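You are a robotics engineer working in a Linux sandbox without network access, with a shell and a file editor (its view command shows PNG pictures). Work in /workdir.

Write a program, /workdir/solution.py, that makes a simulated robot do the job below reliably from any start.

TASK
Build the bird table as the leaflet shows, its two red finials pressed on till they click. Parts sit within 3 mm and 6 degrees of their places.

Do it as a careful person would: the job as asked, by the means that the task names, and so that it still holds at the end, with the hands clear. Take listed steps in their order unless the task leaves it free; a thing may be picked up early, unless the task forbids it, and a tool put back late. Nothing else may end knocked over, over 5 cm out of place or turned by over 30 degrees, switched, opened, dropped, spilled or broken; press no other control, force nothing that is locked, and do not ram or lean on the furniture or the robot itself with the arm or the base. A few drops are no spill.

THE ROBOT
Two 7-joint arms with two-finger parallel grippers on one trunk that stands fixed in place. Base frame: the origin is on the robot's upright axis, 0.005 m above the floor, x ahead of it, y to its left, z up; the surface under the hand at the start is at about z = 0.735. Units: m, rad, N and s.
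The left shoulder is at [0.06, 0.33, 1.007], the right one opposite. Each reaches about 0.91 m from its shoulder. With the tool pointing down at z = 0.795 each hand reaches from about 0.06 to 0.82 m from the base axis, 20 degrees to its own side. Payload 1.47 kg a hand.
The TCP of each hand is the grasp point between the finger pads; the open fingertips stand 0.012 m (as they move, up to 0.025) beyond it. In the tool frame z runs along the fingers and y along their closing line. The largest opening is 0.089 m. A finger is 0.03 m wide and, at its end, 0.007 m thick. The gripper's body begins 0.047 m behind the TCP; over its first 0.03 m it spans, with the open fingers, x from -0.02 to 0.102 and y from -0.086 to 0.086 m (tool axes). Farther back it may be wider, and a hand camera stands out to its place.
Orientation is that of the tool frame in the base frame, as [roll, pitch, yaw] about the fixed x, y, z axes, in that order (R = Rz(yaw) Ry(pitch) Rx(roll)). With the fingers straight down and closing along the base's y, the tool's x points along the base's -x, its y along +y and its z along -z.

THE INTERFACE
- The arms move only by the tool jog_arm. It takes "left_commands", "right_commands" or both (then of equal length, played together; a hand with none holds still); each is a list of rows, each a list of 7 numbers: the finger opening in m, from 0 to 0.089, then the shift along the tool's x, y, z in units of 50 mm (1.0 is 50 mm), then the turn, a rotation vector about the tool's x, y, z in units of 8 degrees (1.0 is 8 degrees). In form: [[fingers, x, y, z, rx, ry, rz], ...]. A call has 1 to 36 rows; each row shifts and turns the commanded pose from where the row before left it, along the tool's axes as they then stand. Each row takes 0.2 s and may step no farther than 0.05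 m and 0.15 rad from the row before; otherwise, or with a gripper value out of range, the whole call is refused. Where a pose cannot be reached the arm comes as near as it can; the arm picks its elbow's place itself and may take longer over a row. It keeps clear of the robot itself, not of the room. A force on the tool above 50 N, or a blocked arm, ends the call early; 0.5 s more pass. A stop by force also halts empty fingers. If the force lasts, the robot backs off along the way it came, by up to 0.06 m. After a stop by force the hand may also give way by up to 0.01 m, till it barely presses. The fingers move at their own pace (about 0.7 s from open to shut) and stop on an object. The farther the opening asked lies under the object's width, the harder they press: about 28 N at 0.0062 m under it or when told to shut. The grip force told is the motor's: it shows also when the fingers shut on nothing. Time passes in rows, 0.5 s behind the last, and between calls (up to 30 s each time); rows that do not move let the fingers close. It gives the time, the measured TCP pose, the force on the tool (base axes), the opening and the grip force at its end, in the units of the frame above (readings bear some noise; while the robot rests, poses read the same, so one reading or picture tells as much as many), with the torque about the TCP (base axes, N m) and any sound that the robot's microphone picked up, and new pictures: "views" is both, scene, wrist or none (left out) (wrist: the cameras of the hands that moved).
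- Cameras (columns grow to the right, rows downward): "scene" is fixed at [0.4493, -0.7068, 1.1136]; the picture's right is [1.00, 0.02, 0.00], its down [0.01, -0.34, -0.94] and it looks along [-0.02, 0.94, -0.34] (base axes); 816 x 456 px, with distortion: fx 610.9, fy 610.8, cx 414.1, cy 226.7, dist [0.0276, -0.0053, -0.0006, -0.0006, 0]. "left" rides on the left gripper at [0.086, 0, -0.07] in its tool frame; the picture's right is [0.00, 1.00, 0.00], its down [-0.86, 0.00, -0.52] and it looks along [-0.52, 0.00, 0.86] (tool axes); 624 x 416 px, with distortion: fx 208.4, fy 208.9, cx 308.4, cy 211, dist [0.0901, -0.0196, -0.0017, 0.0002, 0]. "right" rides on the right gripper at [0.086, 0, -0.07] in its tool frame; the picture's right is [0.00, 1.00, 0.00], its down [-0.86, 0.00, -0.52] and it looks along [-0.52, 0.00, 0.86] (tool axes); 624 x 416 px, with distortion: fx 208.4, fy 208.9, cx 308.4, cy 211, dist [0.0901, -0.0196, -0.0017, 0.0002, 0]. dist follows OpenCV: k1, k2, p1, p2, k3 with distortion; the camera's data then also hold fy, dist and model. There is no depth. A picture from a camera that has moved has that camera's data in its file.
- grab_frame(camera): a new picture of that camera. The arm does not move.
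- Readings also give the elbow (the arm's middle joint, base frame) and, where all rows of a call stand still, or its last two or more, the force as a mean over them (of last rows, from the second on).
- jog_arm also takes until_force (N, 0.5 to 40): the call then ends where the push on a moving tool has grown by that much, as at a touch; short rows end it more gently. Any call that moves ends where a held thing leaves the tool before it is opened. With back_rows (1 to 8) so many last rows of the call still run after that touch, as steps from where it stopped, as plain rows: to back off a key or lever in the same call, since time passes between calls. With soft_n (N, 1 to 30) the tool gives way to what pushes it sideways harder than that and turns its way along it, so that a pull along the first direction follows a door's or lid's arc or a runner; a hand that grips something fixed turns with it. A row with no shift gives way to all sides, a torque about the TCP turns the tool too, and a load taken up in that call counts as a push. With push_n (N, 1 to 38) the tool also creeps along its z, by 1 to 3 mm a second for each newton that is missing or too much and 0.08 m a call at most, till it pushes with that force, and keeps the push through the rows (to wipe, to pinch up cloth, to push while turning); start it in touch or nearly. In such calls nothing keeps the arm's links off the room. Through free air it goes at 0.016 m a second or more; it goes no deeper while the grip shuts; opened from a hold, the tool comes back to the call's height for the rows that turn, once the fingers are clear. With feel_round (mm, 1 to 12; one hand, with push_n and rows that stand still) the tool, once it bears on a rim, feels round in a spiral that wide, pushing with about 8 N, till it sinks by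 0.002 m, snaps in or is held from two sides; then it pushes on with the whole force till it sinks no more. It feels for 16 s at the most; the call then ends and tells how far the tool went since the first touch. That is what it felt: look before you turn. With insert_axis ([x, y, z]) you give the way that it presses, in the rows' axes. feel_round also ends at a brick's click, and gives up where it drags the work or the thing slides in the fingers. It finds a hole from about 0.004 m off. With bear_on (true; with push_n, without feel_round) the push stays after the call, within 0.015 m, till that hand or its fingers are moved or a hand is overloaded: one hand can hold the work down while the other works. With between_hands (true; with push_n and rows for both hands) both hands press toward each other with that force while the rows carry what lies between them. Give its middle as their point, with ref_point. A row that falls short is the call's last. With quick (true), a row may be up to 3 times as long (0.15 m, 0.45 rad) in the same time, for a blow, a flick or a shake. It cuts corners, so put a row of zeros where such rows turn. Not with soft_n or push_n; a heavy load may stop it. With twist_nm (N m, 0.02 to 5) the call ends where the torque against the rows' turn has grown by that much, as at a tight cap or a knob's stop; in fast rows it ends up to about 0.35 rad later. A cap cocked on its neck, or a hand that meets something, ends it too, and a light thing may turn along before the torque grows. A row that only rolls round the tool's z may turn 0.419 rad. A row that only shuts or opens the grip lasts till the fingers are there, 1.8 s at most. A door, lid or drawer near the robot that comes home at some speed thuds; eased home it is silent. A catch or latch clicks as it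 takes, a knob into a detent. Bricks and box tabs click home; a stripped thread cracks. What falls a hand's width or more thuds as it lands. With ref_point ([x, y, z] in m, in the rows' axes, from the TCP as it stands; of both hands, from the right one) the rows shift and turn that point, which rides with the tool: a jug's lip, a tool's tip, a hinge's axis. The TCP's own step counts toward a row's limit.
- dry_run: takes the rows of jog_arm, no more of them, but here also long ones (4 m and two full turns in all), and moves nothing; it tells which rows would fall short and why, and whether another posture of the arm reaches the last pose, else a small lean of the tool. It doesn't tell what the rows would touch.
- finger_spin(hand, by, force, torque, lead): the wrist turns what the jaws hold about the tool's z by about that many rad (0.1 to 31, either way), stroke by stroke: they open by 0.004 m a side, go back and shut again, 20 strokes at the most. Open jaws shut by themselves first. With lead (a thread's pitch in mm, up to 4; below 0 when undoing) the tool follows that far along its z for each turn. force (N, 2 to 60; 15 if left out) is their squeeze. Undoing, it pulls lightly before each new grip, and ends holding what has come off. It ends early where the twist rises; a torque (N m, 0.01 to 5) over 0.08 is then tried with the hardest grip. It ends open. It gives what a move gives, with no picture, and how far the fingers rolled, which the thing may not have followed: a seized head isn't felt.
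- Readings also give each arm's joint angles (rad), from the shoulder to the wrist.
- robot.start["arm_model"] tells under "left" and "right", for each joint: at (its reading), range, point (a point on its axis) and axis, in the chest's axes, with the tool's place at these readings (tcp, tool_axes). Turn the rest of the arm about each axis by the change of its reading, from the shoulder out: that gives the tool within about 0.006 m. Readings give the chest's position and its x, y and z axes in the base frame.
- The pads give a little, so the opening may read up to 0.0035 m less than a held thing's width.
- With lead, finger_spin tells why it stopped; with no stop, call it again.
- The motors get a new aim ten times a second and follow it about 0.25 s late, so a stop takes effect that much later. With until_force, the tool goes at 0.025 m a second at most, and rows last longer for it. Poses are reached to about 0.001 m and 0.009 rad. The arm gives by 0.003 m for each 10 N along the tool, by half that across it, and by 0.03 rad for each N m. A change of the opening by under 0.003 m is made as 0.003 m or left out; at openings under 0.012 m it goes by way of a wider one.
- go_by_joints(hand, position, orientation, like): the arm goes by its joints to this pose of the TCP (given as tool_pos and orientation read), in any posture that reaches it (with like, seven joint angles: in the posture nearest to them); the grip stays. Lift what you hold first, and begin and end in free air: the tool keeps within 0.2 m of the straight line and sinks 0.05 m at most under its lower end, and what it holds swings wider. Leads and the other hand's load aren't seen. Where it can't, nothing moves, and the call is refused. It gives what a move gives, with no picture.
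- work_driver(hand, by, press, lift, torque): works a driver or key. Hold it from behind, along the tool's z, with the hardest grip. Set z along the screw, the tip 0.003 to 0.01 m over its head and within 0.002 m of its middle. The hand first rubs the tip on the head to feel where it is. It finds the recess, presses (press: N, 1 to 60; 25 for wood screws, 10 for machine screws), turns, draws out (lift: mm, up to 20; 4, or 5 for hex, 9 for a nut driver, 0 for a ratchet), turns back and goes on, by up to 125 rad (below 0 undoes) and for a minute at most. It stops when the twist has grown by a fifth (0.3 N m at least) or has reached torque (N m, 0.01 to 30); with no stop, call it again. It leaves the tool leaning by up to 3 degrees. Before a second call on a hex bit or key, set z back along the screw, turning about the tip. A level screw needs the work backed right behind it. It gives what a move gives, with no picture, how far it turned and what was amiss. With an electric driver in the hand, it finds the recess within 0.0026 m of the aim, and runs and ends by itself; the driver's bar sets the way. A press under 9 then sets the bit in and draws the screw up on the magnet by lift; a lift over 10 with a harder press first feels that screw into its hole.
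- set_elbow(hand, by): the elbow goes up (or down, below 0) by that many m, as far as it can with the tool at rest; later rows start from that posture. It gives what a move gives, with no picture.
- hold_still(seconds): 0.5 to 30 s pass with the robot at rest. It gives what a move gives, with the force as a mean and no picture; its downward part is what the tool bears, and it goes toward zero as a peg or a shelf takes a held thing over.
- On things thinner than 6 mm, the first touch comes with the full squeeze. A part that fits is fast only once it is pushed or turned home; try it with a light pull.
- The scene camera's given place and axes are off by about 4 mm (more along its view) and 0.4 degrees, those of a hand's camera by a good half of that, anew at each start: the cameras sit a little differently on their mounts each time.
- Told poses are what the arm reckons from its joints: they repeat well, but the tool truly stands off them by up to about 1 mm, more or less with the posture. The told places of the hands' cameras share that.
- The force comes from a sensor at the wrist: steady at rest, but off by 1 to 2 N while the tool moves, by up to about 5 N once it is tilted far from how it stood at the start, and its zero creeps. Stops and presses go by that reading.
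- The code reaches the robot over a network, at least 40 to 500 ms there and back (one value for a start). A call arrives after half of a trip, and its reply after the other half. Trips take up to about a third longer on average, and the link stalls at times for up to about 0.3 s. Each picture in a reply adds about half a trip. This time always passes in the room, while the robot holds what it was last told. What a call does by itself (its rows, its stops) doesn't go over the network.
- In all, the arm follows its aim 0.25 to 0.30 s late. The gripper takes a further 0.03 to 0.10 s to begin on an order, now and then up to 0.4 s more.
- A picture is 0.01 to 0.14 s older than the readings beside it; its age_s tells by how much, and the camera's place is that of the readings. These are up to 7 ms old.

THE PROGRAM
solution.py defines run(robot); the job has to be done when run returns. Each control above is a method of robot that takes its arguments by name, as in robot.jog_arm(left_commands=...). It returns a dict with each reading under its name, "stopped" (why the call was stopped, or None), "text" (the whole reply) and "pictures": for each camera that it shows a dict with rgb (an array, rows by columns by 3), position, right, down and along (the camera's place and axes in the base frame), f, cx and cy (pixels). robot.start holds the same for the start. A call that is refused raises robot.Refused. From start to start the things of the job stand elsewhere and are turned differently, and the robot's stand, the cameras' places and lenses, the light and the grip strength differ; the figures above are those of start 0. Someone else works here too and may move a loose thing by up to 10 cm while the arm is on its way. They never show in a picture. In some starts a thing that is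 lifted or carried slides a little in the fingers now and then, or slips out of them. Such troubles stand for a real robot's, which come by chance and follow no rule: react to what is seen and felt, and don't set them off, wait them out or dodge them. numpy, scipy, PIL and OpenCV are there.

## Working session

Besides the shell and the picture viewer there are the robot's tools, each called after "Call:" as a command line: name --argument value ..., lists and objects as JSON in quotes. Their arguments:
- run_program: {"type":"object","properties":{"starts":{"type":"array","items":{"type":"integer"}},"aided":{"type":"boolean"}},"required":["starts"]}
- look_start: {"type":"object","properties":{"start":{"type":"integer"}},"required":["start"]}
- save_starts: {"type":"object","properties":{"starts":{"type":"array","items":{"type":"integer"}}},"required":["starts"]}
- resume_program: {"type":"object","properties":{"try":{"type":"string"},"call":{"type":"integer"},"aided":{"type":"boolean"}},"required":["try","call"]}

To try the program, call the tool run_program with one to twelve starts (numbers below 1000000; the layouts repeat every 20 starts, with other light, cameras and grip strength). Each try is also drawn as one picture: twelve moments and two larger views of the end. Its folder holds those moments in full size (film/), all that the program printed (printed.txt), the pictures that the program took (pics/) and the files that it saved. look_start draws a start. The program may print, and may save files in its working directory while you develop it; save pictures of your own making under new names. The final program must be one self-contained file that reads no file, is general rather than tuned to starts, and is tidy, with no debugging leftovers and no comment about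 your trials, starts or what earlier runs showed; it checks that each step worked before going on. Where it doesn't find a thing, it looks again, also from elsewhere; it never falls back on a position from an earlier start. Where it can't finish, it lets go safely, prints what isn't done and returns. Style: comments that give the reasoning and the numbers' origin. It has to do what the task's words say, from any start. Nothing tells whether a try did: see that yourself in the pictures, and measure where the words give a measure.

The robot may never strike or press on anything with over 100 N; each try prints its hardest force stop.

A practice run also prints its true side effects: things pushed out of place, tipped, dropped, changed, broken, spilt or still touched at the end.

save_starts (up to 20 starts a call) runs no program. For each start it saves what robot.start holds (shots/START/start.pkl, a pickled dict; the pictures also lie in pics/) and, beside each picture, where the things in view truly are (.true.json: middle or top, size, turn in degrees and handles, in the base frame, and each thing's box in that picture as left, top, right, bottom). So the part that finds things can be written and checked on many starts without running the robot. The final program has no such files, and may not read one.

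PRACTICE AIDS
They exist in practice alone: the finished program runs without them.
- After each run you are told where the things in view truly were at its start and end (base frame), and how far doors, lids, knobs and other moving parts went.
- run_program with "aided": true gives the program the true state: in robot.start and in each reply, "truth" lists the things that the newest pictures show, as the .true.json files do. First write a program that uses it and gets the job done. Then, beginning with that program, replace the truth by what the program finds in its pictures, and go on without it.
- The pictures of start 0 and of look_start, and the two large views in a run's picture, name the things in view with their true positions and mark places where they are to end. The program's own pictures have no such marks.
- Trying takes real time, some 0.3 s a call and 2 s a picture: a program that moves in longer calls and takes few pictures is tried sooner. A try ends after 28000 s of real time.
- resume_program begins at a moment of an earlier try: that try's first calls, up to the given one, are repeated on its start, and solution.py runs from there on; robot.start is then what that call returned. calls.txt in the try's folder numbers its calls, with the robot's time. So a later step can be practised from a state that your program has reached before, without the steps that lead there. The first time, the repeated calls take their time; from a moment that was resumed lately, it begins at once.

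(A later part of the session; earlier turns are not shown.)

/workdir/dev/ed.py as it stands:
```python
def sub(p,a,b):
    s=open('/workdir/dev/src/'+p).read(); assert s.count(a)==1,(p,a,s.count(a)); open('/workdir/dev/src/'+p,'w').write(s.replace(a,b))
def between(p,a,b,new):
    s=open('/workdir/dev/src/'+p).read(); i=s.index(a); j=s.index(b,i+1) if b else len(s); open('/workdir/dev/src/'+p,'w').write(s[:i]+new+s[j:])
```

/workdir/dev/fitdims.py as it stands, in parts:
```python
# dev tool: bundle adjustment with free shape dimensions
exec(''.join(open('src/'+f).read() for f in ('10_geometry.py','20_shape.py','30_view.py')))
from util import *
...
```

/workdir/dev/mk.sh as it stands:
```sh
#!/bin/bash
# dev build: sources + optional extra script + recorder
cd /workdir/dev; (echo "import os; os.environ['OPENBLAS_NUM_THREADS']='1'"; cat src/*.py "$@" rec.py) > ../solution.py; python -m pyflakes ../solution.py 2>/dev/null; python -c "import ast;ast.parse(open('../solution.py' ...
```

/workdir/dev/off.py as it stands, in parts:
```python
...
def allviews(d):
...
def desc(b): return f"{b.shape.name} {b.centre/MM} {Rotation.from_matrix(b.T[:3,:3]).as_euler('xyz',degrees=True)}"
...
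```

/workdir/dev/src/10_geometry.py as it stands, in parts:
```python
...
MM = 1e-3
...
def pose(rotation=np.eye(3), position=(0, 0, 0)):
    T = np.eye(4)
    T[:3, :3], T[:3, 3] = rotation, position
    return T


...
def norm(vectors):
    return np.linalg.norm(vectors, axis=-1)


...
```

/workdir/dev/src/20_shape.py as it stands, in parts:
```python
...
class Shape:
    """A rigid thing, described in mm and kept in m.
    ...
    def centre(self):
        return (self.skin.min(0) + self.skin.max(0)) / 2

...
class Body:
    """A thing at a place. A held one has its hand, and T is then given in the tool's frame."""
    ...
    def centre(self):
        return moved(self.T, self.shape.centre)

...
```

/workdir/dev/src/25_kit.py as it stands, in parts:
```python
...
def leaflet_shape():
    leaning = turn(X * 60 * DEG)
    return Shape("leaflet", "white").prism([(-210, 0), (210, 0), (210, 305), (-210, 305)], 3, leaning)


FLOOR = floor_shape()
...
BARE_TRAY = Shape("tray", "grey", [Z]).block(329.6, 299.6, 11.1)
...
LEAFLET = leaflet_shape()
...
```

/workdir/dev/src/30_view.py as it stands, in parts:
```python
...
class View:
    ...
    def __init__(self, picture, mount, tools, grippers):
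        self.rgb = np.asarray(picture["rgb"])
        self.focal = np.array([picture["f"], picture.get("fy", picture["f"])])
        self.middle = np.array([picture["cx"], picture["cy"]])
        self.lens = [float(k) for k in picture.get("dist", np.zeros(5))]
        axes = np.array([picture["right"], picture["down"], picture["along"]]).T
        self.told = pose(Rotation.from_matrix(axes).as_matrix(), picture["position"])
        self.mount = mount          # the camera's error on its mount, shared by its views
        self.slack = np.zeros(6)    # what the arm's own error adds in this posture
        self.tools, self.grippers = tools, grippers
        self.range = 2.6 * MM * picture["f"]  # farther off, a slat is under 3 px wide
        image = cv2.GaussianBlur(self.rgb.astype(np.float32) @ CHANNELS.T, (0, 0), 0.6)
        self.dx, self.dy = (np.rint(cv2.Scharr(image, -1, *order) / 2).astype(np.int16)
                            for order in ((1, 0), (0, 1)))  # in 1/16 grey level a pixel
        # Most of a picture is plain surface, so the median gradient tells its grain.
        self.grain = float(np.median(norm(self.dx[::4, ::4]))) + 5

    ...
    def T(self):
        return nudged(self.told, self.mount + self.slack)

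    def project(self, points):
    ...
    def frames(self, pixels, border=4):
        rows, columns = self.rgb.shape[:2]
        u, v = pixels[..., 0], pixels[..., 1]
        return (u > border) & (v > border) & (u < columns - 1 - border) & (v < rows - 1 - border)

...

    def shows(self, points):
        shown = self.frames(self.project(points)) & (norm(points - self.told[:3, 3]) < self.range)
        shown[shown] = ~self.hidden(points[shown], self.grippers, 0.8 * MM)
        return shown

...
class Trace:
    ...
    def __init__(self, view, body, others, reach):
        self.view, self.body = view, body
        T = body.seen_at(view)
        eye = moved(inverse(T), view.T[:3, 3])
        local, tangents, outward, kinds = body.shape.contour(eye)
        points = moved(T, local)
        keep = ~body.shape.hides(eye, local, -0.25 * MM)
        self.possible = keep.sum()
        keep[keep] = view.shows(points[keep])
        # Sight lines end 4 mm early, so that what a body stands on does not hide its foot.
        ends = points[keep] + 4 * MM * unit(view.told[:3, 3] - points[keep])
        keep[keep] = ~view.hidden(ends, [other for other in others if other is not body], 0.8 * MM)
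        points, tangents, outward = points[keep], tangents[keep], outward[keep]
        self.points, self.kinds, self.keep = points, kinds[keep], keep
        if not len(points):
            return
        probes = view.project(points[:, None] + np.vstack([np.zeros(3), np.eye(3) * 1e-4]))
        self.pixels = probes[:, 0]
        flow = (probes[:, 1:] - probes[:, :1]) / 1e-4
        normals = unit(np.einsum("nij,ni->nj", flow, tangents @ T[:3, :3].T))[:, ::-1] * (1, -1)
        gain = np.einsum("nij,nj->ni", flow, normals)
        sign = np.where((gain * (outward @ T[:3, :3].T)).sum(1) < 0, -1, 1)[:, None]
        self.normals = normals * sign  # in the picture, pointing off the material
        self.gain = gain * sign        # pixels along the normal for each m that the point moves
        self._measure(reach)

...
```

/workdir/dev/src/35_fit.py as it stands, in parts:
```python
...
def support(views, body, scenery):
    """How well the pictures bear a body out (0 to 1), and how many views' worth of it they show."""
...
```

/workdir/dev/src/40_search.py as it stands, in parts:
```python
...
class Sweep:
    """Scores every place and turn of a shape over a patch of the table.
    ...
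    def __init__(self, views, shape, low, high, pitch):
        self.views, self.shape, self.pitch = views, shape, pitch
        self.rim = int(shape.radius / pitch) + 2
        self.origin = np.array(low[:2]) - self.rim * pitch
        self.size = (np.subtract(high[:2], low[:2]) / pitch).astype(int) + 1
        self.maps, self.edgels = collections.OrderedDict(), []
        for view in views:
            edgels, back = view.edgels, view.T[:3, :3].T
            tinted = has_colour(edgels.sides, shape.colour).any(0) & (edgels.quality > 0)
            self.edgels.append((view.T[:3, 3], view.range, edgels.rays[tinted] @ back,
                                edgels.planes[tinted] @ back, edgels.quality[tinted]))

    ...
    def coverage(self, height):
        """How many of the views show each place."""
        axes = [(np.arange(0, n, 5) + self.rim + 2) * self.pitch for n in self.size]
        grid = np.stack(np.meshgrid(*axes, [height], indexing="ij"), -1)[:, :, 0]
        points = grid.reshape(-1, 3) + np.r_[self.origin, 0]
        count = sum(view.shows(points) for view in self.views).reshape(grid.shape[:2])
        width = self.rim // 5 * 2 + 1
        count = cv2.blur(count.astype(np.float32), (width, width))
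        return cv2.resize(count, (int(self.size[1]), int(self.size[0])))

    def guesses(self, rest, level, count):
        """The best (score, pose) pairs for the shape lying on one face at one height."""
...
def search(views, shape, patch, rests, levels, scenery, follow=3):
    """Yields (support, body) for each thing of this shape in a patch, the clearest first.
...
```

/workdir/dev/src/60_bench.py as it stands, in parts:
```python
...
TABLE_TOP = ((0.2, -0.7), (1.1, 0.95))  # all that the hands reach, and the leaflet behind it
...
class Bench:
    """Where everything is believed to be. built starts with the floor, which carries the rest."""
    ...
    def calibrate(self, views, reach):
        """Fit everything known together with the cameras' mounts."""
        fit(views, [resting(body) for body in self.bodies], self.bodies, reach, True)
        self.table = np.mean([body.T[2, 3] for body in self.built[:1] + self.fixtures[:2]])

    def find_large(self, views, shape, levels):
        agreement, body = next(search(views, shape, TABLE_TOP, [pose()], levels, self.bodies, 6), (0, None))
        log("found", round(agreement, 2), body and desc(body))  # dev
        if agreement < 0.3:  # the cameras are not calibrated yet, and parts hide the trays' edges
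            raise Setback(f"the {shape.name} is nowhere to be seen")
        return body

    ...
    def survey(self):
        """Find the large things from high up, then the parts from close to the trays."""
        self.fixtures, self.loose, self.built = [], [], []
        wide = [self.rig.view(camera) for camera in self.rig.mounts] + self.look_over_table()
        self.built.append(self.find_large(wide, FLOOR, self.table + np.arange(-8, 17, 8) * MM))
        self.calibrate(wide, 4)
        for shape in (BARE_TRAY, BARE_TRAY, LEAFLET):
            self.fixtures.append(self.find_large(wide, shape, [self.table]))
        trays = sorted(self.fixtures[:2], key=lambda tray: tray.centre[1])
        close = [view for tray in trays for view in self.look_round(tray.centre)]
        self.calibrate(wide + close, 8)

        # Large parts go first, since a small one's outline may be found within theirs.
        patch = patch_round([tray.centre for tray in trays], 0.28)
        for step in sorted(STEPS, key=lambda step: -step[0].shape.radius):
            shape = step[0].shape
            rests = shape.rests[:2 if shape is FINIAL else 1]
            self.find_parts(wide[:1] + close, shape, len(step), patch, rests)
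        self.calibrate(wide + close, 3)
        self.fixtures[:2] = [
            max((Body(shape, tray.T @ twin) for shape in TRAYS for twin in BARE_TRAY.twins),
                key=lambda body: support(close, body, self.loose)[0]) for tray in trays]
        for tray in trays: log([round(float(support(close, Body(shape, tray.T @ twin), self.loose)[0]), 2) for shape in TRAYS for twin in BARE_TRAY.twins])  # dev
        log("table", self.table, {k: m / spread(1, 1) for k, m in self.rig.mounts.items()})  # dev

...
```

```bash
cd /workdir/dev && python - <<'E'
from ed import *
sub('60_bench.py','''    def find_large(self, views, shape, levels):
        agreement, body = next(search(views, shape, TABLE_TOP, [pose()], levels, self.bodies, 6), (0, None))''','''    def find_large(self, views, shape, levels, patch=TABLE_TOP):
        agreement, body = next(search(views, shape, patch, [pose()], levels, self.bodies, 6), (0, None))''')
sub('60_bench.py','''        for shape in (BARE_TRAY, BARE_TRAY, LEAFLET):
            self.fixtures.append(self.find_large(wide, shape, [self.table]))
''','''        behind = ((self.built[0].centre[0] + 0.15, TABLE_TOP[0][1]), TABLE_TOP[1])
        for shape, patch in ((BARE_TRAY, TABLE_TOP), (BARE_TRAY, TABLE_TOP), (LEAFLET, behind)):
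            self.fixtures.append(self.find_large(wide, shape, [self.table], patch))
''')
E
cat > t14.py <<'E'
import os; os.environ['OPENBLAS_NUM_THREADS']='1'
import off
from off import *
off.log=lambda *a:None
for d in sys.argv[1:]:
    R,rig,V=allviews(d); b=Bench(rig); wide=[v for v in V if v.n][:7]
    b.built.append(b.find_large(wide, FLOOR, b.table + np.arange(-8, 17, 8) * MM)); b.calibrate(wide,4)
    for i in range(2): b.fixtures.append(b.find_large(wide,BARE_TRAY,[b.table]))
    behind = ((b.built[0].centre[0] + 0.15, TABLE_TOP[0][1]), TABLE_TOP[1])
    LEAFLET.colour='grey'
    g=Sweep(wide,LEAFLET,*behind,3.5*MM).guesses(pose(),b.table,3)
    s,L=next(search(wide,LEAFLET,behind,[pose()],[b.table],b.bodies,6))
    print(d,[round(float(support(wide,x,b.bodies)[0]),2) for x in b.bodies],[(round(float(s),2),(Body(LEAFLET,T).centre[:2]/MM).round().tolist(),round(np.degrees(np.arctan2(T[1,0],T[0,0])))) for s,T in g],round(s,2),desc(L))
E
(timeout 550 python t14.py 011_start51 011_start4{0,2,3,4,5} > /tmp/o1 &  timeout 550 python t14.py 011_start4{6,7,8,9} 011_start5{0,2} > /tmp/o2; wait); cat /tmp/o1 /tmp/o2
```

```text
011_start51 [0.6, 0.55, 0.67] [(0.22, [752.0, 60.0], 83), (0.2, [752.0, 84.0], 83), (0.2, [749.0, -140.0], 97)] 0.19 leaflet [753.13  63.13 879.29] [ 0.08 -0.19 84.  ]
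011_start40 [0.69, 0.66, 0.84] [(0.37, [802.0, 171.0], -79), (0.25, [631.0, -175.0], -83), (0.25, [645.0, 189.0], 100)] 0.73 leaflet [804.26 172.36 872.15] [  0.29   0.19 -78.91]
011_start42 [0.68, 0.64, 0.79] [(0.31, [851.0, 249.0], -94), (0.23, [700.0, 266.0], 87), (0.23, [700.0, 256.0], 87)] 0.75 leaflet [849.75 250.43 867.89] [  0.49   0.13 -93.41]
011_start43 [0.69, 0.6, 0.72] [(0.39, [816.0, 129.0], -107), (0.26, [826.0, 161.0], -107), (0.25, [847.0, 235.0], -105)] 0.82 leaflet [816.38 129.9  858.13] [   0.48    0.15 -105.81]
011_start44 [0.56, 0.54, 0.71] [(0.27, [915.0, -3.0], -110), (0.2, [792.0, 81.0], 71), (0.2, [799.0, 38.0], 60)] 0.67 leaflet [916.84  -5.19 880.01] [  -2.83    0.17 -109.54]
011_start45 [0.53, 0.41, 0.68] [(0.24, [907.0, 280.0], -88), (0.22, [907.0, 259.0], -88), (0.19, [903.0, 364.0], -88)] 0.62 leaflet [915.69 258.26 879.32] [ -5.31   2.03 -86.4 ]
011_start46 [0.65, 0.51, 0.82] [(0.32, [813.0, 210.0], -83), (0.26, [778.0, 630.0], -87), (0.23, [792.0, 417.0], -85)] 0.84 leaflet [812.69 211.06 883.57] [  0.22  -0.1  -84.27]
011_start47 [0.51, 0.5, 0.7] [(0.19, [827.0, 70.0], -88), (0.17, [687.0, 63.0], 88), (0.16, [691.0, -105.0], 74)] 0.55 leaflet [824.23  70.54 874.28] [ -0.37  -0.47 -87.38]
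011_start48 [0.54, 0.44, 0.71] [(0.23, [878.0, -38.0], -107), (0.22, [892.0, -63.0], -108), (0.22, [903.0, -42.0], -110)] 0.75 leaflet [879.41 -38.26 872.19] [   0.28    0.27 -107.24]
011_start49 [0.59, 0.56, 0.73] [(0.26, [882.0, 18.0], -85), (0.24, [882.0, 42.0], -83), (0.22, [781.0, -259.0], -91)] 0.64 leaflet [885.12  47.62 872.53] [  0.24   0.75 -83.56]
011_start50 [0.61, 0.6, 0.73] [(0.33, [888.0, 249.0], -91), (0.21, [888.0, 346.0], -91), (0.21, [888.0, 266.0], -90)] 0.8 leaflet [886.41 250.33 869.56] [  0.05  -0.16 -90.82]
011_start52 [0.65, 0.63, 0.78] [(0.35, [823.0, 221.0], -82), (0.24, [820.0, 249.0], -80), (0.23, [806.0, 329.0], -80)] 0.84 leaflet [821.95 223.03 882.11] [ -0.08  -0.06 -81.29]
```

```bash
cd /workdir/dev && python - <<'E'
from ed import *
sub('30_view.py','''        self.range = 2.6 * MM * picture["f"]  # farther off, a slat is under 3 px wide
''','')
sub('30_view.py','''    def shows(self, points):
        shown = self.frames(self.project(points)) & (norm(points - self.told[:3, 3]) < self.range)
''','''    def range_for(self, shape):
        """Farther off, a slat is under 3 px wide, or a large thing under 100 px across."""
        return self.focal[0] * max(2.6 * MM, shape.radius / 50)

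    def shows(self, points, shape):
        shown = self.frames(self.project(points))
        shown &= norm(points - self.told[:3, 3]) < self.range_for(shape)
''')
sub('30_view.py','view.shows(points[keep])','view.shows(points[keep], body.shape)')
sub('40_search.py','view.shows(points)','view.shows(points, self.shape)')
sub('40_search.py','view.range, edgels','view.range_for(shape), edgels')
sub('25_kit.py','Shape("leaflet", "white")','Shape("leaflet", "grey")')
E
(timeout 550 python t14.py 011_start51 011_start4{0,2,3,4,5} > /tmp/o1 &  timeout 550 python t14.py 011_start4{6,7,8,9} 011_start5{0,2} > /tmp/o2; wait); cat /tmp/o1 /tmp/o2
```

```text
011_start51 [0.56, 0.52, 0.67] [(0.22, [882.0, 70.0], -88), (0.2, [882.0, 95.0], -87), (0.19, [749.0, 66.0], 85)] 0.63 leaflet [877.56  68.81 885.11] [  0.84  -0.7  -88.29]
011_start40 [0.66, 0.63, 0.84] [(0.45, [802.0, 171.0], -79), (0.3, [645.0, 189.0], 100), (0.29, [652.0, 147.0], 100)] 0.79 leaflet [804.11 172.3  872.42] [  0.03   0.06 -78.96]
011_start42 [0.63, 0.62, 0.79] [(0.35, [854.0, 249.0], -94), (0.26, [700.0, 266.0], 87), (0.26, [700.0, 256.0], 87)] 0.77 leaflet [850.29 250.13 867.52] [  0.38   0.07 -93.58]
011_start43 [0.57, 0.51, 0.72] [(0.38, [816.0, 129.0], -107), (0.25, [823.0, 154.0], -105), (0.24, [847.0, 235.0], -105)] 0.76 leaflet [816.32 129.82 859.1 ] [   0.43    0.02 -105.69]
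011_start44 [0.56, 0.56, 0.71] [(0.35, [911.0, -14.0], -110), (0.32, [915.0, -3.0], -110), (0.24, [925.0, 25.0], -110)] 0.67 leaflet [911.72 -16.35 880.61] [  -2.8    -0.28 -109.59]
011_start45 [0.54, 0.5, 0.68] [(0.32, [907.0, 256.0], -88), (0.3, [907.0, 280.0], -88), (0.24, [903.0, 364.0], -88)] 0.66 leaflet [906.04 257.52 883.85] [ -0.14  -0.29 -88.13]
011_start46 [0.62, 0.48, 0.82] [(0.36, [813.0, 210.0], -85), (0.27, [803.0, 318.0], -83), (0.26, [778.0, 630.0], -87)] 0.86 leaflet [812.72 211.05 883.56] [  0.15  -0.08 -84.26]
011_start47 [0.52, 0.49, 0.7] [(0.23, [827.0, 70.0], -87), (0.18, [722.0, -136.0], -167), (0.18, [789.0, 66.0], 93)] 0.6 leaflet [823.58  70.59 874.72] [ -0.08  -0.25 -87.18]
011_start48 [0.54, 0.45, 0.71] [(0.32, [882.0, -38.0], -108), (0.24, [882.0, -70.0], -105), (0.23, [892.0, -73.0], -108)] 0.73 leaflet [879.78 -38.75 871.82] [   0.44    0.23 -107.5 ]
011_start49 [0.6, 0.56, 0.73] [(0.3, [886.0, 18.0], -85), (0.27, [886.0, 38.0], -85), (0.23, [781.0, -374.0], -90)] 0.58 leaflet [884.37  17.54 877.55] [  0.53   0.77 -84.2 ]
011_start50 [0.57, 0.55, 0.73] [(0.38, [891.0, 249.0], -91), (0.27, [895.0, 354.0], -90), (0.25, [895.0, 273.0], -91)] 0.83 leaflet [886.61 250.24 869.62] [  0.05  -0.14 -90.81]
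011_start52 [0.62, 0.61, 0.78] [(0.4, [823.0, 224.0], -82), (0.26, [809.0, 329.0], -82), (0.26, [820.0, 249.0], -80)] 0.86 leaflet [821.8  223.09 882.49] [ -0.1    0.01 -81.25]
```

```bash
cd /workdir/dev && ./mk.sh
```

```text
(no output)
```

Call:
run_program --starts '[60,62,63,64,65,66,67,68,69,70,71,72]'

```text
start 60: the program ran to its end; ended at 304 s after 149 calls; force stops 0; side effects: none; picture: runs/012_start60/film.png
truly, at the start (base frame, m): bird table floor middle [0.481, 0.227, 0.744], turned -39.0 degrees; long rim slat middle [0.353, -0.03, 0.761], turned -81.0 degrees; short rim slat middle [0.375, -0.166, 0.761], turned -81.0 degrees; long rim slat middle [0.396, -0.024, 0.761], turned -81.0 degrees; short rim slat middle [0.446, -0.126, 0.761], turned -169.0 degrees; blue seed dish middle [0.502, -0.183, 0.76], turned 20.0 degrees; apple peg middle [0.564, -0.192, 0.783], turned -81.0 degrees; turned post middle [0.34, 0.386, 0.812], turned -73.0 degrees; turned post middle [0.407, 0.406, 0.812], turned -73.0 degrees; turned post middle [0.474, 0.426, 0.812], turned -73.0 degrees; turned post middle [0.541, 0.447, 0.812], turned -73.0 degrees; wall plate beam middle [0.543, -0.033, 0.754], turned -81.0 degrees; bird table gable middle [0.442, -0.026, 0.768], turned 9.0 degrees; green roof panel middle [0.302, 0.541, 0.756], turned -73.0 degrees; wall plate beam middle [0.592, -0.025, 0.754], turned -81.0 degrees; bird table gable middle [0.491, -0.019, 0.768], turned 9.0 degrees
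truly, at the end (base frame, m): bird table floor middle [0.481, 0.227, 0.744], turned -39.0 degrees; long rim slat middle [0.353, -0.03, 0.761], turned -81.0 degrees; short rim slat middle [0.551, 0.171, 0.76], turned -129.0 degrees; long rim slat middle [0.396, -0.024, 0.761], turned -81.0 degrees; short rim slat middle [0.446, -0.126, 0.761], turned -169.0 degrees; blue seed dish middle [0.502, -0.183, 0.76], turned 20.0 degrees; apple peg middle [0.564, -0.192, 0.783], turned -81.0 degrees; turned post middle [0.34, 0.386, 0.812], turned -73.0 degrees; turned post middle [0.407, 0.406, 0.812], turned -73.0 degrees; turned post middle [0.474, 0.426, 0.812], turned -73.0 degrees; turned post middle [0.541, 0.447, 0.812], turned -73.0 degrees; wall plate beam middle [0.543, -0.033, 0.754], turned -81.0 degrees; bird table gable middle [0.442, -0.026, 0.768], turned 9.0 degrees; green roof panel middle [0.302, 0.541, 0.756], turned -73.0 degrees; wall plate beam middle [0.592, -0.025, 0.754], turned -81.0 degrees; bird table gable middle [0.491, -0.019, 0.768], turned 9.0 degrees
not done: short slat

start 62: the program ran to its end; ended at 642 s after 429 calls; force stops 0; side effects: none; picture: runs/012_start62/film.png
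truly, at the start (base frame, m): bird table floor middle [0.54, 0.213, 0.741], turned -84.0 degrees; long rim slat middle [0.366, 0.003, 0.758], turned -89.0 degrees; short rim slat middle [0.367, -0.134, 0.758], turned -89.0 degrees; long rim slat middle [0.409, 0.004, 0.758], turned -89.0 degrees; short rim slat middle [0.41, -0.133, 0.758], turned -89.0 degrees; blue seed dish middle [0.479, -0.173, 0.756], turned -89.0 degrees; apple peg middle [0.551, -0.187, 0.779], turned -89.0 degrees; turned post middle [0.41, 0.376, 0.809], turned -91.0 degrees; turned post middle [0.48, 0.375, 0.809], turned -91.0 degrees; turned post middle [0.55, 0.375, 0.809], turned -91.0 degrees; turned post middle [0.62, 0.374, 0.809], turned -91.0 degrees; wall plate beam middle [0.553, -0.027, 0.751], turned -89.0 degrees; bird table gable middle [0.454, -0.006, 0.765], turned 1.0 degrees; green roof panel middle [0.42, 0.536, 0.753], turned -91.0 degrees; wall plate beam middle [0.603, -0.026, 0.751], turned -89.0 degrees; bird table gable middle [0.504, -0.005, 0.765], turned 1.0 degrees
truly, at the end (base frame, m): bird table floor middle [0.541, 0.213, 0.741], turned -84.0 degrees; long rim slat middle [0.478, 0.206, 0.757], turned -84.0 degrees; short rim slat middle [0.532, 0.302, 0.757], turned 6.0 degrees; long rim slat middle [0.605, 0.22, 0.757], turned 96.0 degrees; short rim slat middle [0.551, 0.125, 0.757], turned 6.0 degrees; blue seed dish middle [0.539, 0.243, 0.757], turned -173.0 degrees; apple peg middle [0.546, 0.175, 0.772], turned 97.0 degrees; turned post middle [0.587, 0.299, 0.801], turned -39.0 degrees; turned post middle [0.478, 0.287, 0.801], turned -40.0 degrees; turned post middle [0.495, 0.128, 0.801], turned 141.0 degrees; turned post middle [0.604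, 0.139, 0.801], turned 139.0 degrees; wall plate beam middle [0.487, 0.207, 0.848], turned -84.0 degrees; bird table gable middle [0.55, 0.133, 0.877], turned 96.0 degrees; green roof panel middle [0.695, 0.241, 0.742], turned 95.0 degrees; wall plate beam middle [0.596, 0.219, 0.848], turned 96.0 degrees; bird table gable middle [0.533, 0.292, 0.877], turned 96.0 degrees
not done: roof panel
EXC Setback('the left arm has no clear way')

start 63: the program ran to its end; ended at 824 s after 513 calls; force stops 0; side effects: none; picture: runs/012_start63/film.png
truly, at the start (base frame, m): bird table floor middle [0.549, 0.126, 0.739], turned -171.0 degrees; long rim slat middle [0.332, -0.085, 0.756], turned -95.0 degrees; short rim slat middle [0.32, -0.221, 0.756], turned -95.0 degrees; long rim slat middle [0.375, -0.089, 0.756], turned -95.0 degrees; short rim slat middle [0.363, -0.225, 0.756], turned -95.0 degrees; blue seed dish middle [0.427, -0.271, 0.755], turned -95.0 degrees; apple peg middle [0.497, -0.293, 0.778], turned -95.0 degrees; turned post middle [0.401, 0.327, 0.807], turned -91.0 degrees; turned post middle [0.471, 0.326, 0.807], turned -91.0 degrees; turned post middle [0.541, 0.325, 0.807], turned -91.0 degrees; turned post middle [0.611, 0.324, 0.807], turned -91.0 degrees; wall plate beam middle [0.516, -0.134, 0.749], turned -95.0 degrees; bird table gable middle [0.416, -0.051, 0.763], turned -178.0 degrees; green roof panel middle [0.411, 0.487, 0.751], turned -91.0 degrees; wall plate beam middle [0.565, -0.138, 0.749], turned -95.0 degrees; bird table gable middle [0.469, -0.107, 0.763], turned -5.0 degrees
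truly, at the end (base frame, m): bird table floor middle [0.549, 0.143, 0.739], turned -165.0 degrees; short rim slat middle [0.463, 0.12, 0.755], turned 105.0 degrees; long rim slat middle [0.565, 0.082, 0.756], turned 15.0 degrees; short rim slat middle [0.636, 0.167, 0.756], turned -75.0 degrees; blue seed dish middle [0.577, 0.15, 0.756], turned -52.0 degrees; turned post middle [0.694, 0.138, 0.75], turned -42.0 degrees; turned post middle [0.507, -0.011, 0.74], turned 86.0 degrees; turned post middle [0.706, 0.272, 0.74], turned -110.0 degrees; turned post middle [0.347, 0.239, 0.741], turned -60.0 degrees; wall plate beam middle [0.565, 0.005, 0.738], turned -3.0 degrees; bird table gable middle [0.5, 0.132, 0.758], turned 112.0 degrees; green roof panel middle [0.529, 0.248, 0.769], turned -170.0 degrees; wall plate beam middle [0.541, 0.286, 0.738], turned 1.0 degrees; bird table gable middle [0.617, 0.148, 0.776], turned 36.0 degrees; green roof panel middle [0.558, 0.052, 0.773], turned -1.0 degrees; ridge beam middle [0.531, 0.09, 0.784], turned -170.0 degrees
not done: finial

start 64: the program ran to its end; ended at 922 s after 501 calls; force stops 0; side effects: none; picture: runs/012_start64/film.png
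truly, at the start (base frame, m): bird table floor middle [0.639, 0.059, 0.754], turned 143.0 degrees; long rim slat middle [0.424, -0.128, 0.771], turned -104.0 degrees; short rim slat middle [0.391, -0.261, 0.771], turned -104.0 degrees; long rim slat middle [0.466, -0.138, 0.771], turned -104.0 degrees; short rim slat middle [0.483, -0.26, 0.771], turned -38.0 degrees; blue seed dish middle [0.49, -0.326, 0.769], turned -104.0 degrees; apple peg middle [0.556, -0.358, 0.792], turned -104.0 degrees; turned post middle [0.557, 0.275, 0.822], turned -102.0 degrees; turned post middle [0.626, 0.261, 0.822], turned -102.0 degrees; turned post middle [0.694, 0.247, 0.822], turned -102.0 degrees; turned post middle [0.763, 0.234, 0.822], turned -102.0 degrees; wall plate beam middle [0.598, -0.203, 0.764], turned -104.0 degrees; bird table gable middle [0.509, -0.128, 0.777], turned 160.0 degrees; green roof panel middle [0.597, 0.431, 0.766], turned -102.0 degrees; wall plate beam middle [0.647, -0.215, 0.764], turned -104.0 degrees; bird table gable middle [0.556, -0.17, 0.777], turned -14.0 degrees
truly, at the end (base frame, m): bird table floor middle [0.641, 0.058, 0.754], turned 143.0 degrees; long rim slat middle [0.603, 0.006, 0.77], turned -37.0 degrees; short rim slat middle [0.57, 0.111, 0.77], turned 53.0 degrees; long rim slat middle [0.679, 0.109, 0.77], turned -37.0 degrees; short rim slat middle [0.713, 0.006, 0.774], turned -127.0 degrees; blue seed dish middle [0.665, 0.039, 0.771], turned -155.0 degrees; apple peg middle [0.611, 0.08, 0.785], turned -34.0 degrees; turned post middle [0.672, -0.034, 0.814], turned 27.0 degrees; turned post middle [0.738, 0.054, 0.814], turned 102.0 degrees; turned post middle [0.61, 0.15, 0.814], turned 12.0 degrees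; turned post middle [0.544, 0.062, 0.814], turned 47.0 degrees; wall plate beam middle [0.674, 0.102, 0.861], turned -37.0 degrees; bird table gable middle [0.577, 0.106, 0.89], turned -37.0 degrees; green roof panel middle [0.674, 0.102, 0.898], turned 143.0 degrees; wall plate beam middle [0.608, 0.014, 0.861], turned -37.0 degrees; bird table gable middle [0.705, 0.01, 0.89], turned -37.0 degrees
not done: ridge cap

start 65: the program ran to its end; ended at 158 s after 77 calls; force stops 0; side effects: none; picture: runs/012_start65/film.png
truly, at the start (base frame, m): bird table floor middle [0.624, 0.32, 0.754], turned -9.0 degrees; long rim slat middle [0.459, 0.064, 0.771], turned -81.0 degrees; short rim slat middle [0.481, -0.071, 0.771], turned -81.0 degrees; long rim slat middle [0.501, 0.071, 0.771], turned -81.0 degrees; short rim slat middle [0.524, -0.064, 0.771], turned -81.0 degrees; blue seed dish middle [0.597, -0.074, 0.769], turned -139.0 degrees; apple peg middle [0.671, -0.095, 0.793], turned -81.0 degrees; turned post middle [0.439, 0.487, 0.822], turned -74.0 degrees; turned post middle [0.506, 0.507, 0.822], turned -74.0 degrees; turned post middle [0.573, 0.527, 0.822], turned -74.0 degrees; turned post middle [0.64, 0.547, 0.822], turned -74.0 degrees; wall plate beam middle [0.649, 0.063, 0.764], turned -81.0 degrees; bird table gable middle [0.547, 0.069, 0.778], turned 9.0 degrees; green roof panel middle [0.401, 0.643, 0.766], turned -74.0 degrees; wall plate beam middle [0.698, 0.071, 0.764], turned -81.0 degrees; bird table gable middle [0.578, 0.123, 0.778], turned 2.0 degrees
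truly, at the end (base frame, m): bird table floor middle [0.624, 0.319, 0.754], turned -9.0 degrees; long rim slat middle [0.459, 0.064, 0.771], turned -81.0 degrees; short rim slat middle [0.478, -0.078, 0.771], turned -81.0 degrees; long rim slat middle [0.501, 0.071, 0.771], turned -81.0 degrees; short rim slat middle [0.712, 0.306, 0.77], turned -99.0 degrees; blue seed dish middle [0.597, -0.074, 0.769], turned -139.0 degrees; apple peg middle [0.671, -0.095, 0.793], turned -81.0 degrees; turned post middle [0.439, 0.487, 0.822], turned -74.0 degrees; turned post middle [0.506, 0.507, 0.822], turned -74.0 degrees; turned post middle [0.573, 0.527, 0.822], turned -74.0 degrees; turned post middle [0.64, 0.547, 0.822], turned -74.0 degrees; wall plate beam middle [0.649, 0.063, 0.764], turned -81.0 degrees; bird table gable middle [0.547, 0.069, 0.778], turned 9.0 degrees; green roof panel middle [0.401, 0.643, 0.766], turned -74.0 degrees; wall plate beam middle [0.698, 0.071, 0.764], turned -81.0 degrees; bird table gable middle [0.578, 0.123, 0.778], turned 2.0 degrees
not done: short slat

start 66: the program ran to its end; ended at 937 s after 555 calls; force stops 0; side effects: none; picture: runs/012_start66/film.png
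truly, at the start (base frame, m): bird table floor middle [0.555, 0.181, 0.755], turned 21.0 degrees; long rim slat middle [0.342, -0.052, 0.772], turned -86.0 degrees; short rim slat middle [0.461, -0.154, 0.772], turned 23.0 degrees; long rim slat middle [0.385, -0.049, 0.772], turned -86.0 degrees; short rim slat middle [0.394, -0.185, 0.772], turned -86.0 degrees; blue seed dish middle [0.465, -0.221, 0.77], turned -86.0 degrees; apple peg middle [0.538, -0.23, 0.793], turned -86.0 degrees; turned post middle [0.335, 0.383, 0.823], turned -92.0 degrees; turned post middle [0.404, 0.381, 0.823], turned -92.0 degrees; turned post middle [0.474, 0.379, 0.823], turned -92.0 degrees; turned post middle [0.544, 0.377, 0.823], turned -92.0 degrees; wall plate beam middle [0.53, -0.071, 0.765], turned -86.0 degrees; bird table gable middle [0.43, -0.056, 0.778], turned 4.0 degrees; green roof panel middle [0.347, 0.543, 0.767], turned -92.0 degrees; wall plate beam middle [0.58, -0.067, 0.765], turned -86.0 degrees; bird table gable middle [0.48, -0.052, 0.778], turned 4.0 degrees
truly, at the end (base frame, m): bird table floor middle [0.556, 0.18, 0.755], turned 21.0 degrees; long rim slat middle [0.533, 0.239, 0.771], turned 21.0 degrees; short rim slat middle [0.473, 0.148, 0.771], turned -69.0 degrees; long rim slat middle [0.579, 0.12, 0.771], turned 21.0 degrees; blue seed dish middle [0.528, 0.168, 0.771], turned 55.0 degrees; apple peg middle [0.591, 0.194, 0.786], turned -20.0 degrees; turned post middle [0.462, 0.202, 0.814], turned -10.0 degrees; turned post middle [0.611, 0.26, 0.814], turned -100.0 degrees; turned post middle [0.651, 0.158, 0.814], turned -116.0 degrees; bird table gable middle [0.482, 0.151, 0.891], turned -159.0 degrees; green roof panel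 middle [0.537, 0.231, 0.899], turned -159.0 degrees; wall plate beam middle [0.536, 0.231, 0.861], turned -159.0 degrees; green roof panel middle [0.577, 0.129, 0.899], turned 21.0 degrees; ridge beam middle [0.557, 0.18, 0.918], turned 21.0 degrees; white ridge capping middle [0.557, 0.18, 0.927], turned 21.0 degrees; red finial middle [0.366, -0.245, 0.765], turned -17.0 degrees
not done: finial

start 67: the program ran to its end; ended at 1205 s after 704 calls; force stops 0; side effects: none; picture: runs/012_start67/film.png
truly, at the start (base frame, m): bird table floor middle [0.537, 0.089, 0.749], turned -165.0 degrees; long rim slat middle [0.382, -0.192, 0.766], turned -82.0 degrees; short rim slat middle [0.402, -0.328, 0.766], turned -82.0 degrees; long rim slat middle [0.425, -0.186, 0.766], turned -82.0 degrees; short rim slat middle [0.468, -0.329, 0.766], turned 98.0 degrees; blue seed dish middle [0.53, -0.373, 0.765], turned -55.0 degrees; apple peg middle [0.591, -0.356, 0.788], turned -82.0 degrees; turned post middle [0.384, 0.215, 0.817], turned -72.0 degrees; turned post middle [0.45, 0.237, 0.817], turned -72.0 degrees; turned post middle [0.517, 0.259, 0.817], turned -72.0 degrees; turned post middle [0.583, 0.281, 0.817], turned -72.0 degrees; wall plate beam middle [0.572, -0.197, 0.759], turned -82.0 degrees; bird table gable middle [0.471, -0.189, 0.773], turned 8.0 degrees; green roof panel middle [0.338, 0.402, 0.761], turned -68.0 degrees; wall plate beam middle [0.621, -0.19, 0.759], turned -82.0 degrees; bird table gable middle [0.52, -0.182, 0.773], turned 8.0 degrees
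truly, at the end (base frame, m): bird table floor middle [0.539, 0.088, 0.749], turned -165.0 degrees; long rim slat middle [0.556, 0.026, 0.765], turned 15.0 degrees; long rim slat middle [0.522, 0.149, 0.765], turned -165.0 degrees; short rim slat middle [0.453, 0.064, 0.765], turned -75.0 degrees; blue seed dish middle [0.568, 0.096, 0.766], turned 110.0 degrees; apple peg middle [0.502, 0.078, 0.781], turned 69.0 degrees; turned post middle [0.631, 0.055, 0.809], turned -86.0 degrees; turned post middle [0.476, 0.014, 0.809], turned 94.0 degrees; turned post middle [0.448, 0.12, 0.809], turned 93.0 degrees; wall plate beam middle [0.554, 0.035, 0.856], turned 15.0 degrees; bird table gable middle [0.617, 0.108, 0.886], turned 15.0 degrees; green roof panel middle [0.338, 0.402, 0.761], turned -68.0 degrees; wall plate beam middle [0.525, 0.141, 0.856], turned 15.0 degrees; green roof panel middle [0.457, 0.408, 0.761], turned -72.0 degrees; ridge beam middle [0.671, -0.188, 0.778], turned -82.0 degrees; white ridge capping middle [0.554, 0.44, 0.763], turned -72.0 degrees
not done: ridge beam

start 68: the program ran to its end; ended at 294 s after 122 calls; force stops 0; side effects: none; picture: runs/012_start68/film.png
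truly, at the start (base frame, m): bird table floor middle [0.655, 0.054, 0.742], turned 19.0 degrees; long rim slat middle [0.373, -0.114, 0.759], turned -104.0 degrees; short rim slat middle [0.341, -0.247, 0.759], turned -104.0 degrees; long rim slat middle [0.415, -0.124, 0.759], turned -104.0 degrees; short rim slat middle [0.383, -0.257, 0.759], turned -104.0 degrees; blue seed dish middle [0.44, -0.312, 0.757], turned -104.0 degrees; apple peg middle [0.506, -0.343, 0.78], turned -104.0 degrees; turned post middle [0.527, 0.268, 0.81], turned -100.0 degrees; turned post middle [0.596, 0.255, 0.81], turned -100.0 degrees; turned post middle [0.664, 0.242, 0.81], turned -100.0 degrees; turned post middle [0.733, 0.23, 0.81], turned -100.0 degrees; wall plate beam middle [0.547, -0.188, 0.752], turned -104.0 degrees; bird table gable middle [0.454, -0.163, 0.765], turned -23.0 degrees; green roof panel middle [0.564, 0.424, 0.754], turned -100.0 degrees; wall plate beam middle [0.596, -0.2, 0.752], turned -104.0 degrees; bird table gable middle [0.505, -0.155, 0.765], turned -14.0 degrees
truly, at the end (base frame, m): bird table floor middle [0.656, 0.054, 0.742], turned 18.0 degrees; long rim slat middle [0.373, -0.114, 0.759], turned -104.0 degrees; short rim slat middle [0.341, -0.247, 0.759], turned -104.0 degrees; long rim slat middle [0.415, -0.124, 0.759], turned -104.0 degrees; short rim slat middle [0.74, 0.082, 0.758], turned -72.0 degrees; blue seed dish middle [0.44, -0.312, 0.757], turned -104.0 degrees; apple peg middle [0.506, -0.343, 0.78], turned -104.0 degrees; turned post middle [0.527, 0.268, 0.81], turned -100.0 degrees; turned post middle [0.596, 0.255, 0.81], turned -100.0 degrees; turned post middle [0.664, 0.242, 0.81], turned -100.0 degrees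; turned post middle [0.733, 0.23, 0.81], turned -100.0 degrees; wall plate beam middle [0.547, -0.188, 0.752], turned -104.0 degrees; bird table gable middle [0.454, -0.163, 0.765], turned -23.0 degrees; green roof panel middle [0.564, 0.424, 0.754], turned -100.0 degrees; wall plate beam middle [0.596, -0.2, 0.752], turned -104.0 degrees; bird table gable middle [0.505, -0.155, 0.765], turned -14.0 degrees
not done: short slat

start 69: the program ran to its end; ended at 754 s after 441 calls; force stops 0; side effects: none; picture: runs/012_start69/film.png
truly, at the start (base frame, m): bird table floor middle [0.616, 0.059, 0.75], turned 30.0 degrees; long rim slat middle [0.424, -0.169, 0.767], turned -90.0 degrees; short rim slat middle [0.425, -0.306, 0.767], turned -90.0 degrees; long rim slat middle [0.467, -0.169, 0.767], turned -90.0 degrees; short rim slat middle [0.468, -0.306, 0.767], turned -90.0 degrees; blue seed dish middle [0.523, -0.349, 0.765], turned -2.0 degrees; apple peg middle [0.608, -0.36, 0.789], turned -90.0 degrees; turned post middle [0.456, 0.222, 0.818], turned -86.0 degrees; turned post middle [0.526, 0.227, 0.818], turned -86.0 degrees; turned post middle [0.596, 0.232, 0.818], turned -86.0 degrees; turned post middle [0.666, 0.236, 0.818], turned -86.0 degrees; wall plate beam middle [0.611, -0.2, 0.76], turned -90.0 degrees; bird table gable middle [0.512, -0.179, 0.774], turned 0.0 degrees; green roof panel middle [0.453, 0.383, 0.762], turned -86.0 degrees; wall plate beam middle [0.661, -0.2, 0.76], turned -90.0 degrees; bird table gable middle [0.555, -0.206, 0.774], turned 10.0 degrees
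truly, at the end (base frame, m): bird table floor middle [0.617, 0.059, 0.75], turned 30.0 degrees; long rim slat middle [0.649, 0.003, 0.766], turned 30.0 degrees; short rim slat middle [0.695, 0.102, 0.77], turned -60.0 degrees; long rim slat middle [0.585, 0.114, 0.766], turned -150.0 degrees; short rim slat middle [0.54, 0.014, 0.766], turned 120.0 degrees; blue seed dish middle [0.591, 0.043, 0.766], turned 28.0 degrees; apple peg middle [0.65, 0.078, 0.782], turned -164.0 degrees; turned post middle [0.575, -0.029, 0.81], turned 94.0 degrees; turned post middle [0.52, 0.066, 0.81], turned 94.0 degrees; turned post middle [0.659, 0.146, 0.81], turned -87.0 degrees; wall plate beam middle [0.645, 0.011, 0.857], turned 30.0 degrees; bird table gable middle [0.552, -0.1, 0.761], turned 101.0 degrees; green roof panel middle [0.453, 0.383, 0.762], turned -86.0 degrees; wall plate beam middle [0.589, 0.106, 0.857], turned 30.0 degrees; bird table gable middle [0.687, 0.098, 0.887], turned 30.0 degrees; green roof panel middle [0.575, 0.391, 0.762], turned -86.0 degrees
not done: gable

start 70: the program ran to its end; ended at 885 s after 481 calls; force stops 0; side effects: none; picture: runs/012_start70/film.png
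truly, at the start (base frame, m): bird table floor middle [0.657, 0.235, 0.74], turned -172.0 degrees; long rim slat middle [0.449, -0.03, 0.757], turned -83.0 degrees; short rim slat middle [0.465, -0.166, 0.757], turned -83.0 degrees; long rim slat middle [0.491, -0.025, 0.757], turned -83.0 degrees; short rim slat middle [0.508, -0.161, 0.757], turned -83.0 degrees; blue seed dish middle [0.591, -0.213, 0.756], turned -62.0 degrees; apple peg middle [0.653, -0.199, 0.779], turned -83.0 degrees; turned post middle [0.447, 0.36, 0.808], turned -84.0 degrees; turned post middle [0.517, 0.368, 0.808], turned -84.0 degrees; turned post middle [0.587, 0.375, 0.808], turned -84.0 degrees; turned post middle [0.656, 0.382, 0.808], turned -84.0 degrees; wall plate beam middle [0.638, -0.04, 0.75], turned -83.0 degrees; bird table gable middle [0.537, -0.03, 0.764], turned 7.0 degrees; green roof panel middle [0.439, 0.52, 0.752], turned -84.0 degrees; wall plate beam middle [0.688, -0.034, 0.75], turned -83.0 degrees; bird table gable middle [0.587, -0.024, 0.764], turned 7.0 degrees
truly, at the end (base frame, m): bird table floor middle [0.656, 0.234, 0.74], turned -172.0 degrees; long rim slat middle [0.648, 0.298, 0.756], turned 8.0 degrees; short rim slat middle [0.568, 0.222, 0.756], turned 98.0 degrees; long rim slat middle [0.665, 0.171, 0.756], turned 8.0 degrees; short rim slat middle [0.744, 0.247, 0.756], turned -82.0 degrees; blue seed dish middle [0.684, 0.235, 0.761], turned -145.0 degrees; apple peg middle [0.619, 0.229, 0.772], turned -48.0 degrees; turned post middle [0.57, 0.278, 0.8], turned 59.0 degrees; turned post middle [0.744, 0.191, 0.8], turned 148.0 degrees; turned post middle [0.585, 0.169, 0.8], turned 60.0 degrees; turned post middle [0.728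, 0.3, 0.8], turned -90.0 degrees; wall plate beam middle [0.664, 0.18, 0.847], turned 8.0 degrees; bird table gable middle [0.578, 0.224, 0.877], turned -172.0 degrees; green roof panel middle [0.665, 0.18, 0.885], turned 8.0 degrees; wall plate beam middle [0.649, 0.289, 0.847], turned -172.0 degrees; bird table gable middle [0.736, 0.246, 0.877], turned 8.0 degrees
not done: finial

start 71: the program ran to its end; ended at 429 s after 210 calls; force stops 0; side effects: none; picture: runs/012_start71/film.png
truly, at the start (base frame, m): bird table floor middle [0.599, 0.115, 0.758], turned 85.0 degrees; long rim slat middle [0.423, -0.127, 0.775], turned -86.0 degrees; short rim slat middle [0.433, -0.263, 0.775], turned -86.0 degrees; long rim slat middle [0.466, -0.123, 0.775], turned -86.0 degrees; short rim slat middle [0.476, -0.26, 0.775], turned -86.0 degrees; blue seed dish middle [0.547, -0.295, 0.774], turned -86.0 degrees; apple peg middle [0.62, -0.304, 0.797], turned -86.0 degrees; turned post middle [0.413, 0.281, 0.826], turned -83.0 degrees; turned post middle [0.483, 0.289, 0.826], turned -83.0 degrees; turned post middle [0.552, 0.298, 0.826], turned -83.0 degrees; turned post middle [0.622, 0.307, 0.826], turned -83.0 degrees; wall plate beam middle [0.612, -0.145, 0.768], turned -86.0 degrees; bird table gable middle [0.512, -0.13, 0.782], turned 4.0 degrees; green roof panel middle [0.401, 0.44, 0.77], turned -83.0 degrees; wall plate beam middle [0.662, -0.141, 0.768], turned -86.0 degrees; bird table gable middle [0.561, -0.126, 0.782], turned 4.0 degrees
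truly, at the end (base frame, m): bird table floor middle [0.598, 0.114, 0.758], turned 85.0 degrees; long rim slat middle [0.662, 0.108, 0.774], turned 85.0 degrees; short rim slat middle [0.607, 0.203, 0.774], turned 175.0 degrees; long rim slat middle [0.535, 0.121, 0.774], turned -95.0 degrees; short rim slat middle [0.59, 0.026, 0.774], turned 175.0 degrees; blue seed dish middle [0.571, -0.241, 0.774], turned -87.0 degrees; apple peg middle [0.602, 0.152, 0.79], turned 105.0 degrees; turned post middle [0.414, 0.281, 0.826], turned -83.0 degrees; turned post middle [0.483, 0.289, 0.826], turned -83.0 degrees; turned post middle [0.552, 0.298, 0.826], turned -83.0 degrees; turned post middle [0.622, 0.307, 0.826], turned -90.0 degrees; wall plate beam middle [0.611, -0.145, 0.768], turned -86.0 degrees; bird table gable middle [0.511, -0.13, 0.782], turned 4.0 degrees; green roof panel middle [0.401, 0.44, 0.77], turned -83.0 degrees; wall plate beam middle [0.661, -0.141, 0.768], turned -86.0 degrees; bird table gable middle [0.561, -0.126, 0.782], turned 4.0 degrees
not done: seed dish

start 72: the program ran to its end; ended at 932 s after 530 calls; force stops 0; side effects: none; picture: runs/012_start72/film.png
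truly, at the start (base frame, m): bird table floor middle [0.573, 0.258, 0.752], turned 79.0 degrees; long rim slat middle [0.356, 0.009, 0.769], turned -82.0 degrees; short rim slat middle [0.376, -0.127, 0.769], turned -82.0 degrees; long rim slat middle [0.399, 0.015, 0.769], turned -82.0 degrees; short rim slat middle [0.438, -0.088, 0.769], turned -174.0 degrees; blue seed dish middle [0.501, -0.168, 0.767], turned -14.0 degrees; apple peg middle [0.565, -0.155, 0.79], turned -82.0 degrees; turned post middle [0.325, 0.384, 0.82], turned -82.0 degrees; turned post middle [0.394, 0.394, 0.82], turned -82.0 degrees; turned post middle [0.463, 0.404, 0.82], turned -82.0 degrees; turned post middle [0.533, 0.414, 0.82], turned -82.0 degrees; wall plate beam middle [0.546, 0.004, 0.762], turned -82.0 degrees; bird table gable middle [0.445, 0.011, 0.776], turned 8.0 degrees; green roof panel middle [0.31, 0.543, 0.764], turned -82.0 degrees; wall plate beam middle [0.596, 0.011, 0.762], turned -82.0 degrees; bird table gable middle [0.494, 0.019, 0.776], turned 8.0 degrees
truly, at the end (base frame, m): bird table floor middle [0.575, 0.255, 0.752], turned 79.0 degrees; long rim slat middle [0.512, 0.267, 0.768], turned -100.0 degrees; short rim slat middle [0.559, 0.168, 0.768], turned -11.0 degrees; long rim slat middle [0.638, 0.244, 0.768], turned 79.0 degrees; short rim slat middle [0.591, 0.343, 0.768], turned -10.0 degrees; blue seed dish middle [0.57, 0.225, 0.769], turned 65.0 degrees; apple peg middle [0.582, 0.293, 0.783], turned 88.0 degrees; turned post middle [0.506, 0.187, 0.812], turned 13.0 degrees; turned post middle [0.644, 0.324, 0.812], turned -48.0 degrees; turned post middle [0.615, 0.167, 0.812], turned 133.0 degrees; turned post middle [0.536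, 0.344, 0.812], turned -48.0 degrees; wall plate beam middle [0.629, 0.246, 0.859], turned 79.0 degrees; bird table gable middle [0.59, 0.334, 0.888], turned 80.0 degrees; green roof panel middle [0.31, 0.543, 0.764], turned -82.0 degrees; wall plate beam middle [0.521, 0.265, 0.859], turned -101.0 degrees; bird table gable middle [0.561, 0.177, 0.888], turned 80.0 degrees
not done: ridge beam
```

```bash
cd /workdir; for d in runs/012*; do echo "== $d"; grep 'SETBACK\|NOT SITT\|LOST\|HEARD\|REFUSED\|STOPPED\|SLID\|False' $d/log.txt | sed 's/SETBACK//' | cut -c1-130 | awk '{k=$0; sub(/^\[[0-9]+\] */,"",k); if(k!=p) printf "%s | ", $0; else printf "+"; p=k} END{print ""}' | tr -s ' ' | cut -c1-900; done
```

```text
== runs/012_start60
[39] a seed dish has moved | ++++
== runs/012_start62
[40] a seed dish has moved | [399] SLID | +[426] the left arm has no clear way | +++
== runs/012_start63
[57] a short slat has moved | +[288] NOT SITTING | ++++++[436] SLID | [444] NOT SITTING | +[469] a finial has moved | [497] HEARD thud | [512] NOT SITTING | [512] no way was found to bring a finial to its place | +++
== runs/012_start64
[44] SLID | +[61] a seed dish has moved | +[181] SLID | [303] a ridge cap has moved | [419] SLID | ++[500] no hand can get at a ridge cap | +++
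== runs/012_start65
[64] STOPPED stopped (left hand): the held thing left the tool; the commanded pose is now the measured one | [66] LOST 0.0 | [66] a short slat has moved | [76] no hand can get at a short slat | ++
== runs/012_start66
[297] the fingers met something by the wall plate | [300] a wall plate has moved | [497] REFUSED go_by_joints it found no way there; nothing moved | [503] go_by_joints was refused: it found no way there; nothing moved | [514] REFUSED go_by_joints it found no way there; nothing moved | [520] go_by_joints was refused: it found no way there; nothing moved | [531] REFUSED go_by_joints it found no way there; nothing moved | [537] go_by_joints was refused: it found no way there; nothing moved | [546] SLID | [548] REFUSED go_by_joints it found no way there; nothing moved | [550] SLID | [554] go_by_joints was refused: it found no way there; nothing moved | 
== runs/012_start67
[45] SLID | +++[98] the short slat does not go in | [101] a short slat has moved | [127] SLID | ++[535] the right arm fell short | [538] a ridge beam has moved | [577] SLID | [626] the ridge beam does not go in | [641] SLID | [703] the ridge beam does not go in | 
== runs/012_start68
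[64] a short slat has moved | ++[111] a seed dish has moved | 
== runs/012_start69
[34] a short slat has moved | [58] SLID | ++++[162] the long slat does not go in | [247] SLID | +[427] HEARD thud | [427] STOPPED stopped (right hand): the held thing left the tool; the commanded pose is now the measured one | [430] LOST 0.0099 | [430] a gable has moved | [440] no hand can get at a gable | ++
== runs/012_start70
[77] SLID | ++++++++++[480] no way was found to bring a finial to its place | +++
== runs/012_start71
[143] SLID | [160] a seed dish has moved | +++
== runs/012_start72
[41] SLID | [133] the short slat does not go in | [146] SLID | +++++[515] the ridge beam does not go in | [518] a ridge beam has moved | [529] no hand can get at a ridge beam | +
```

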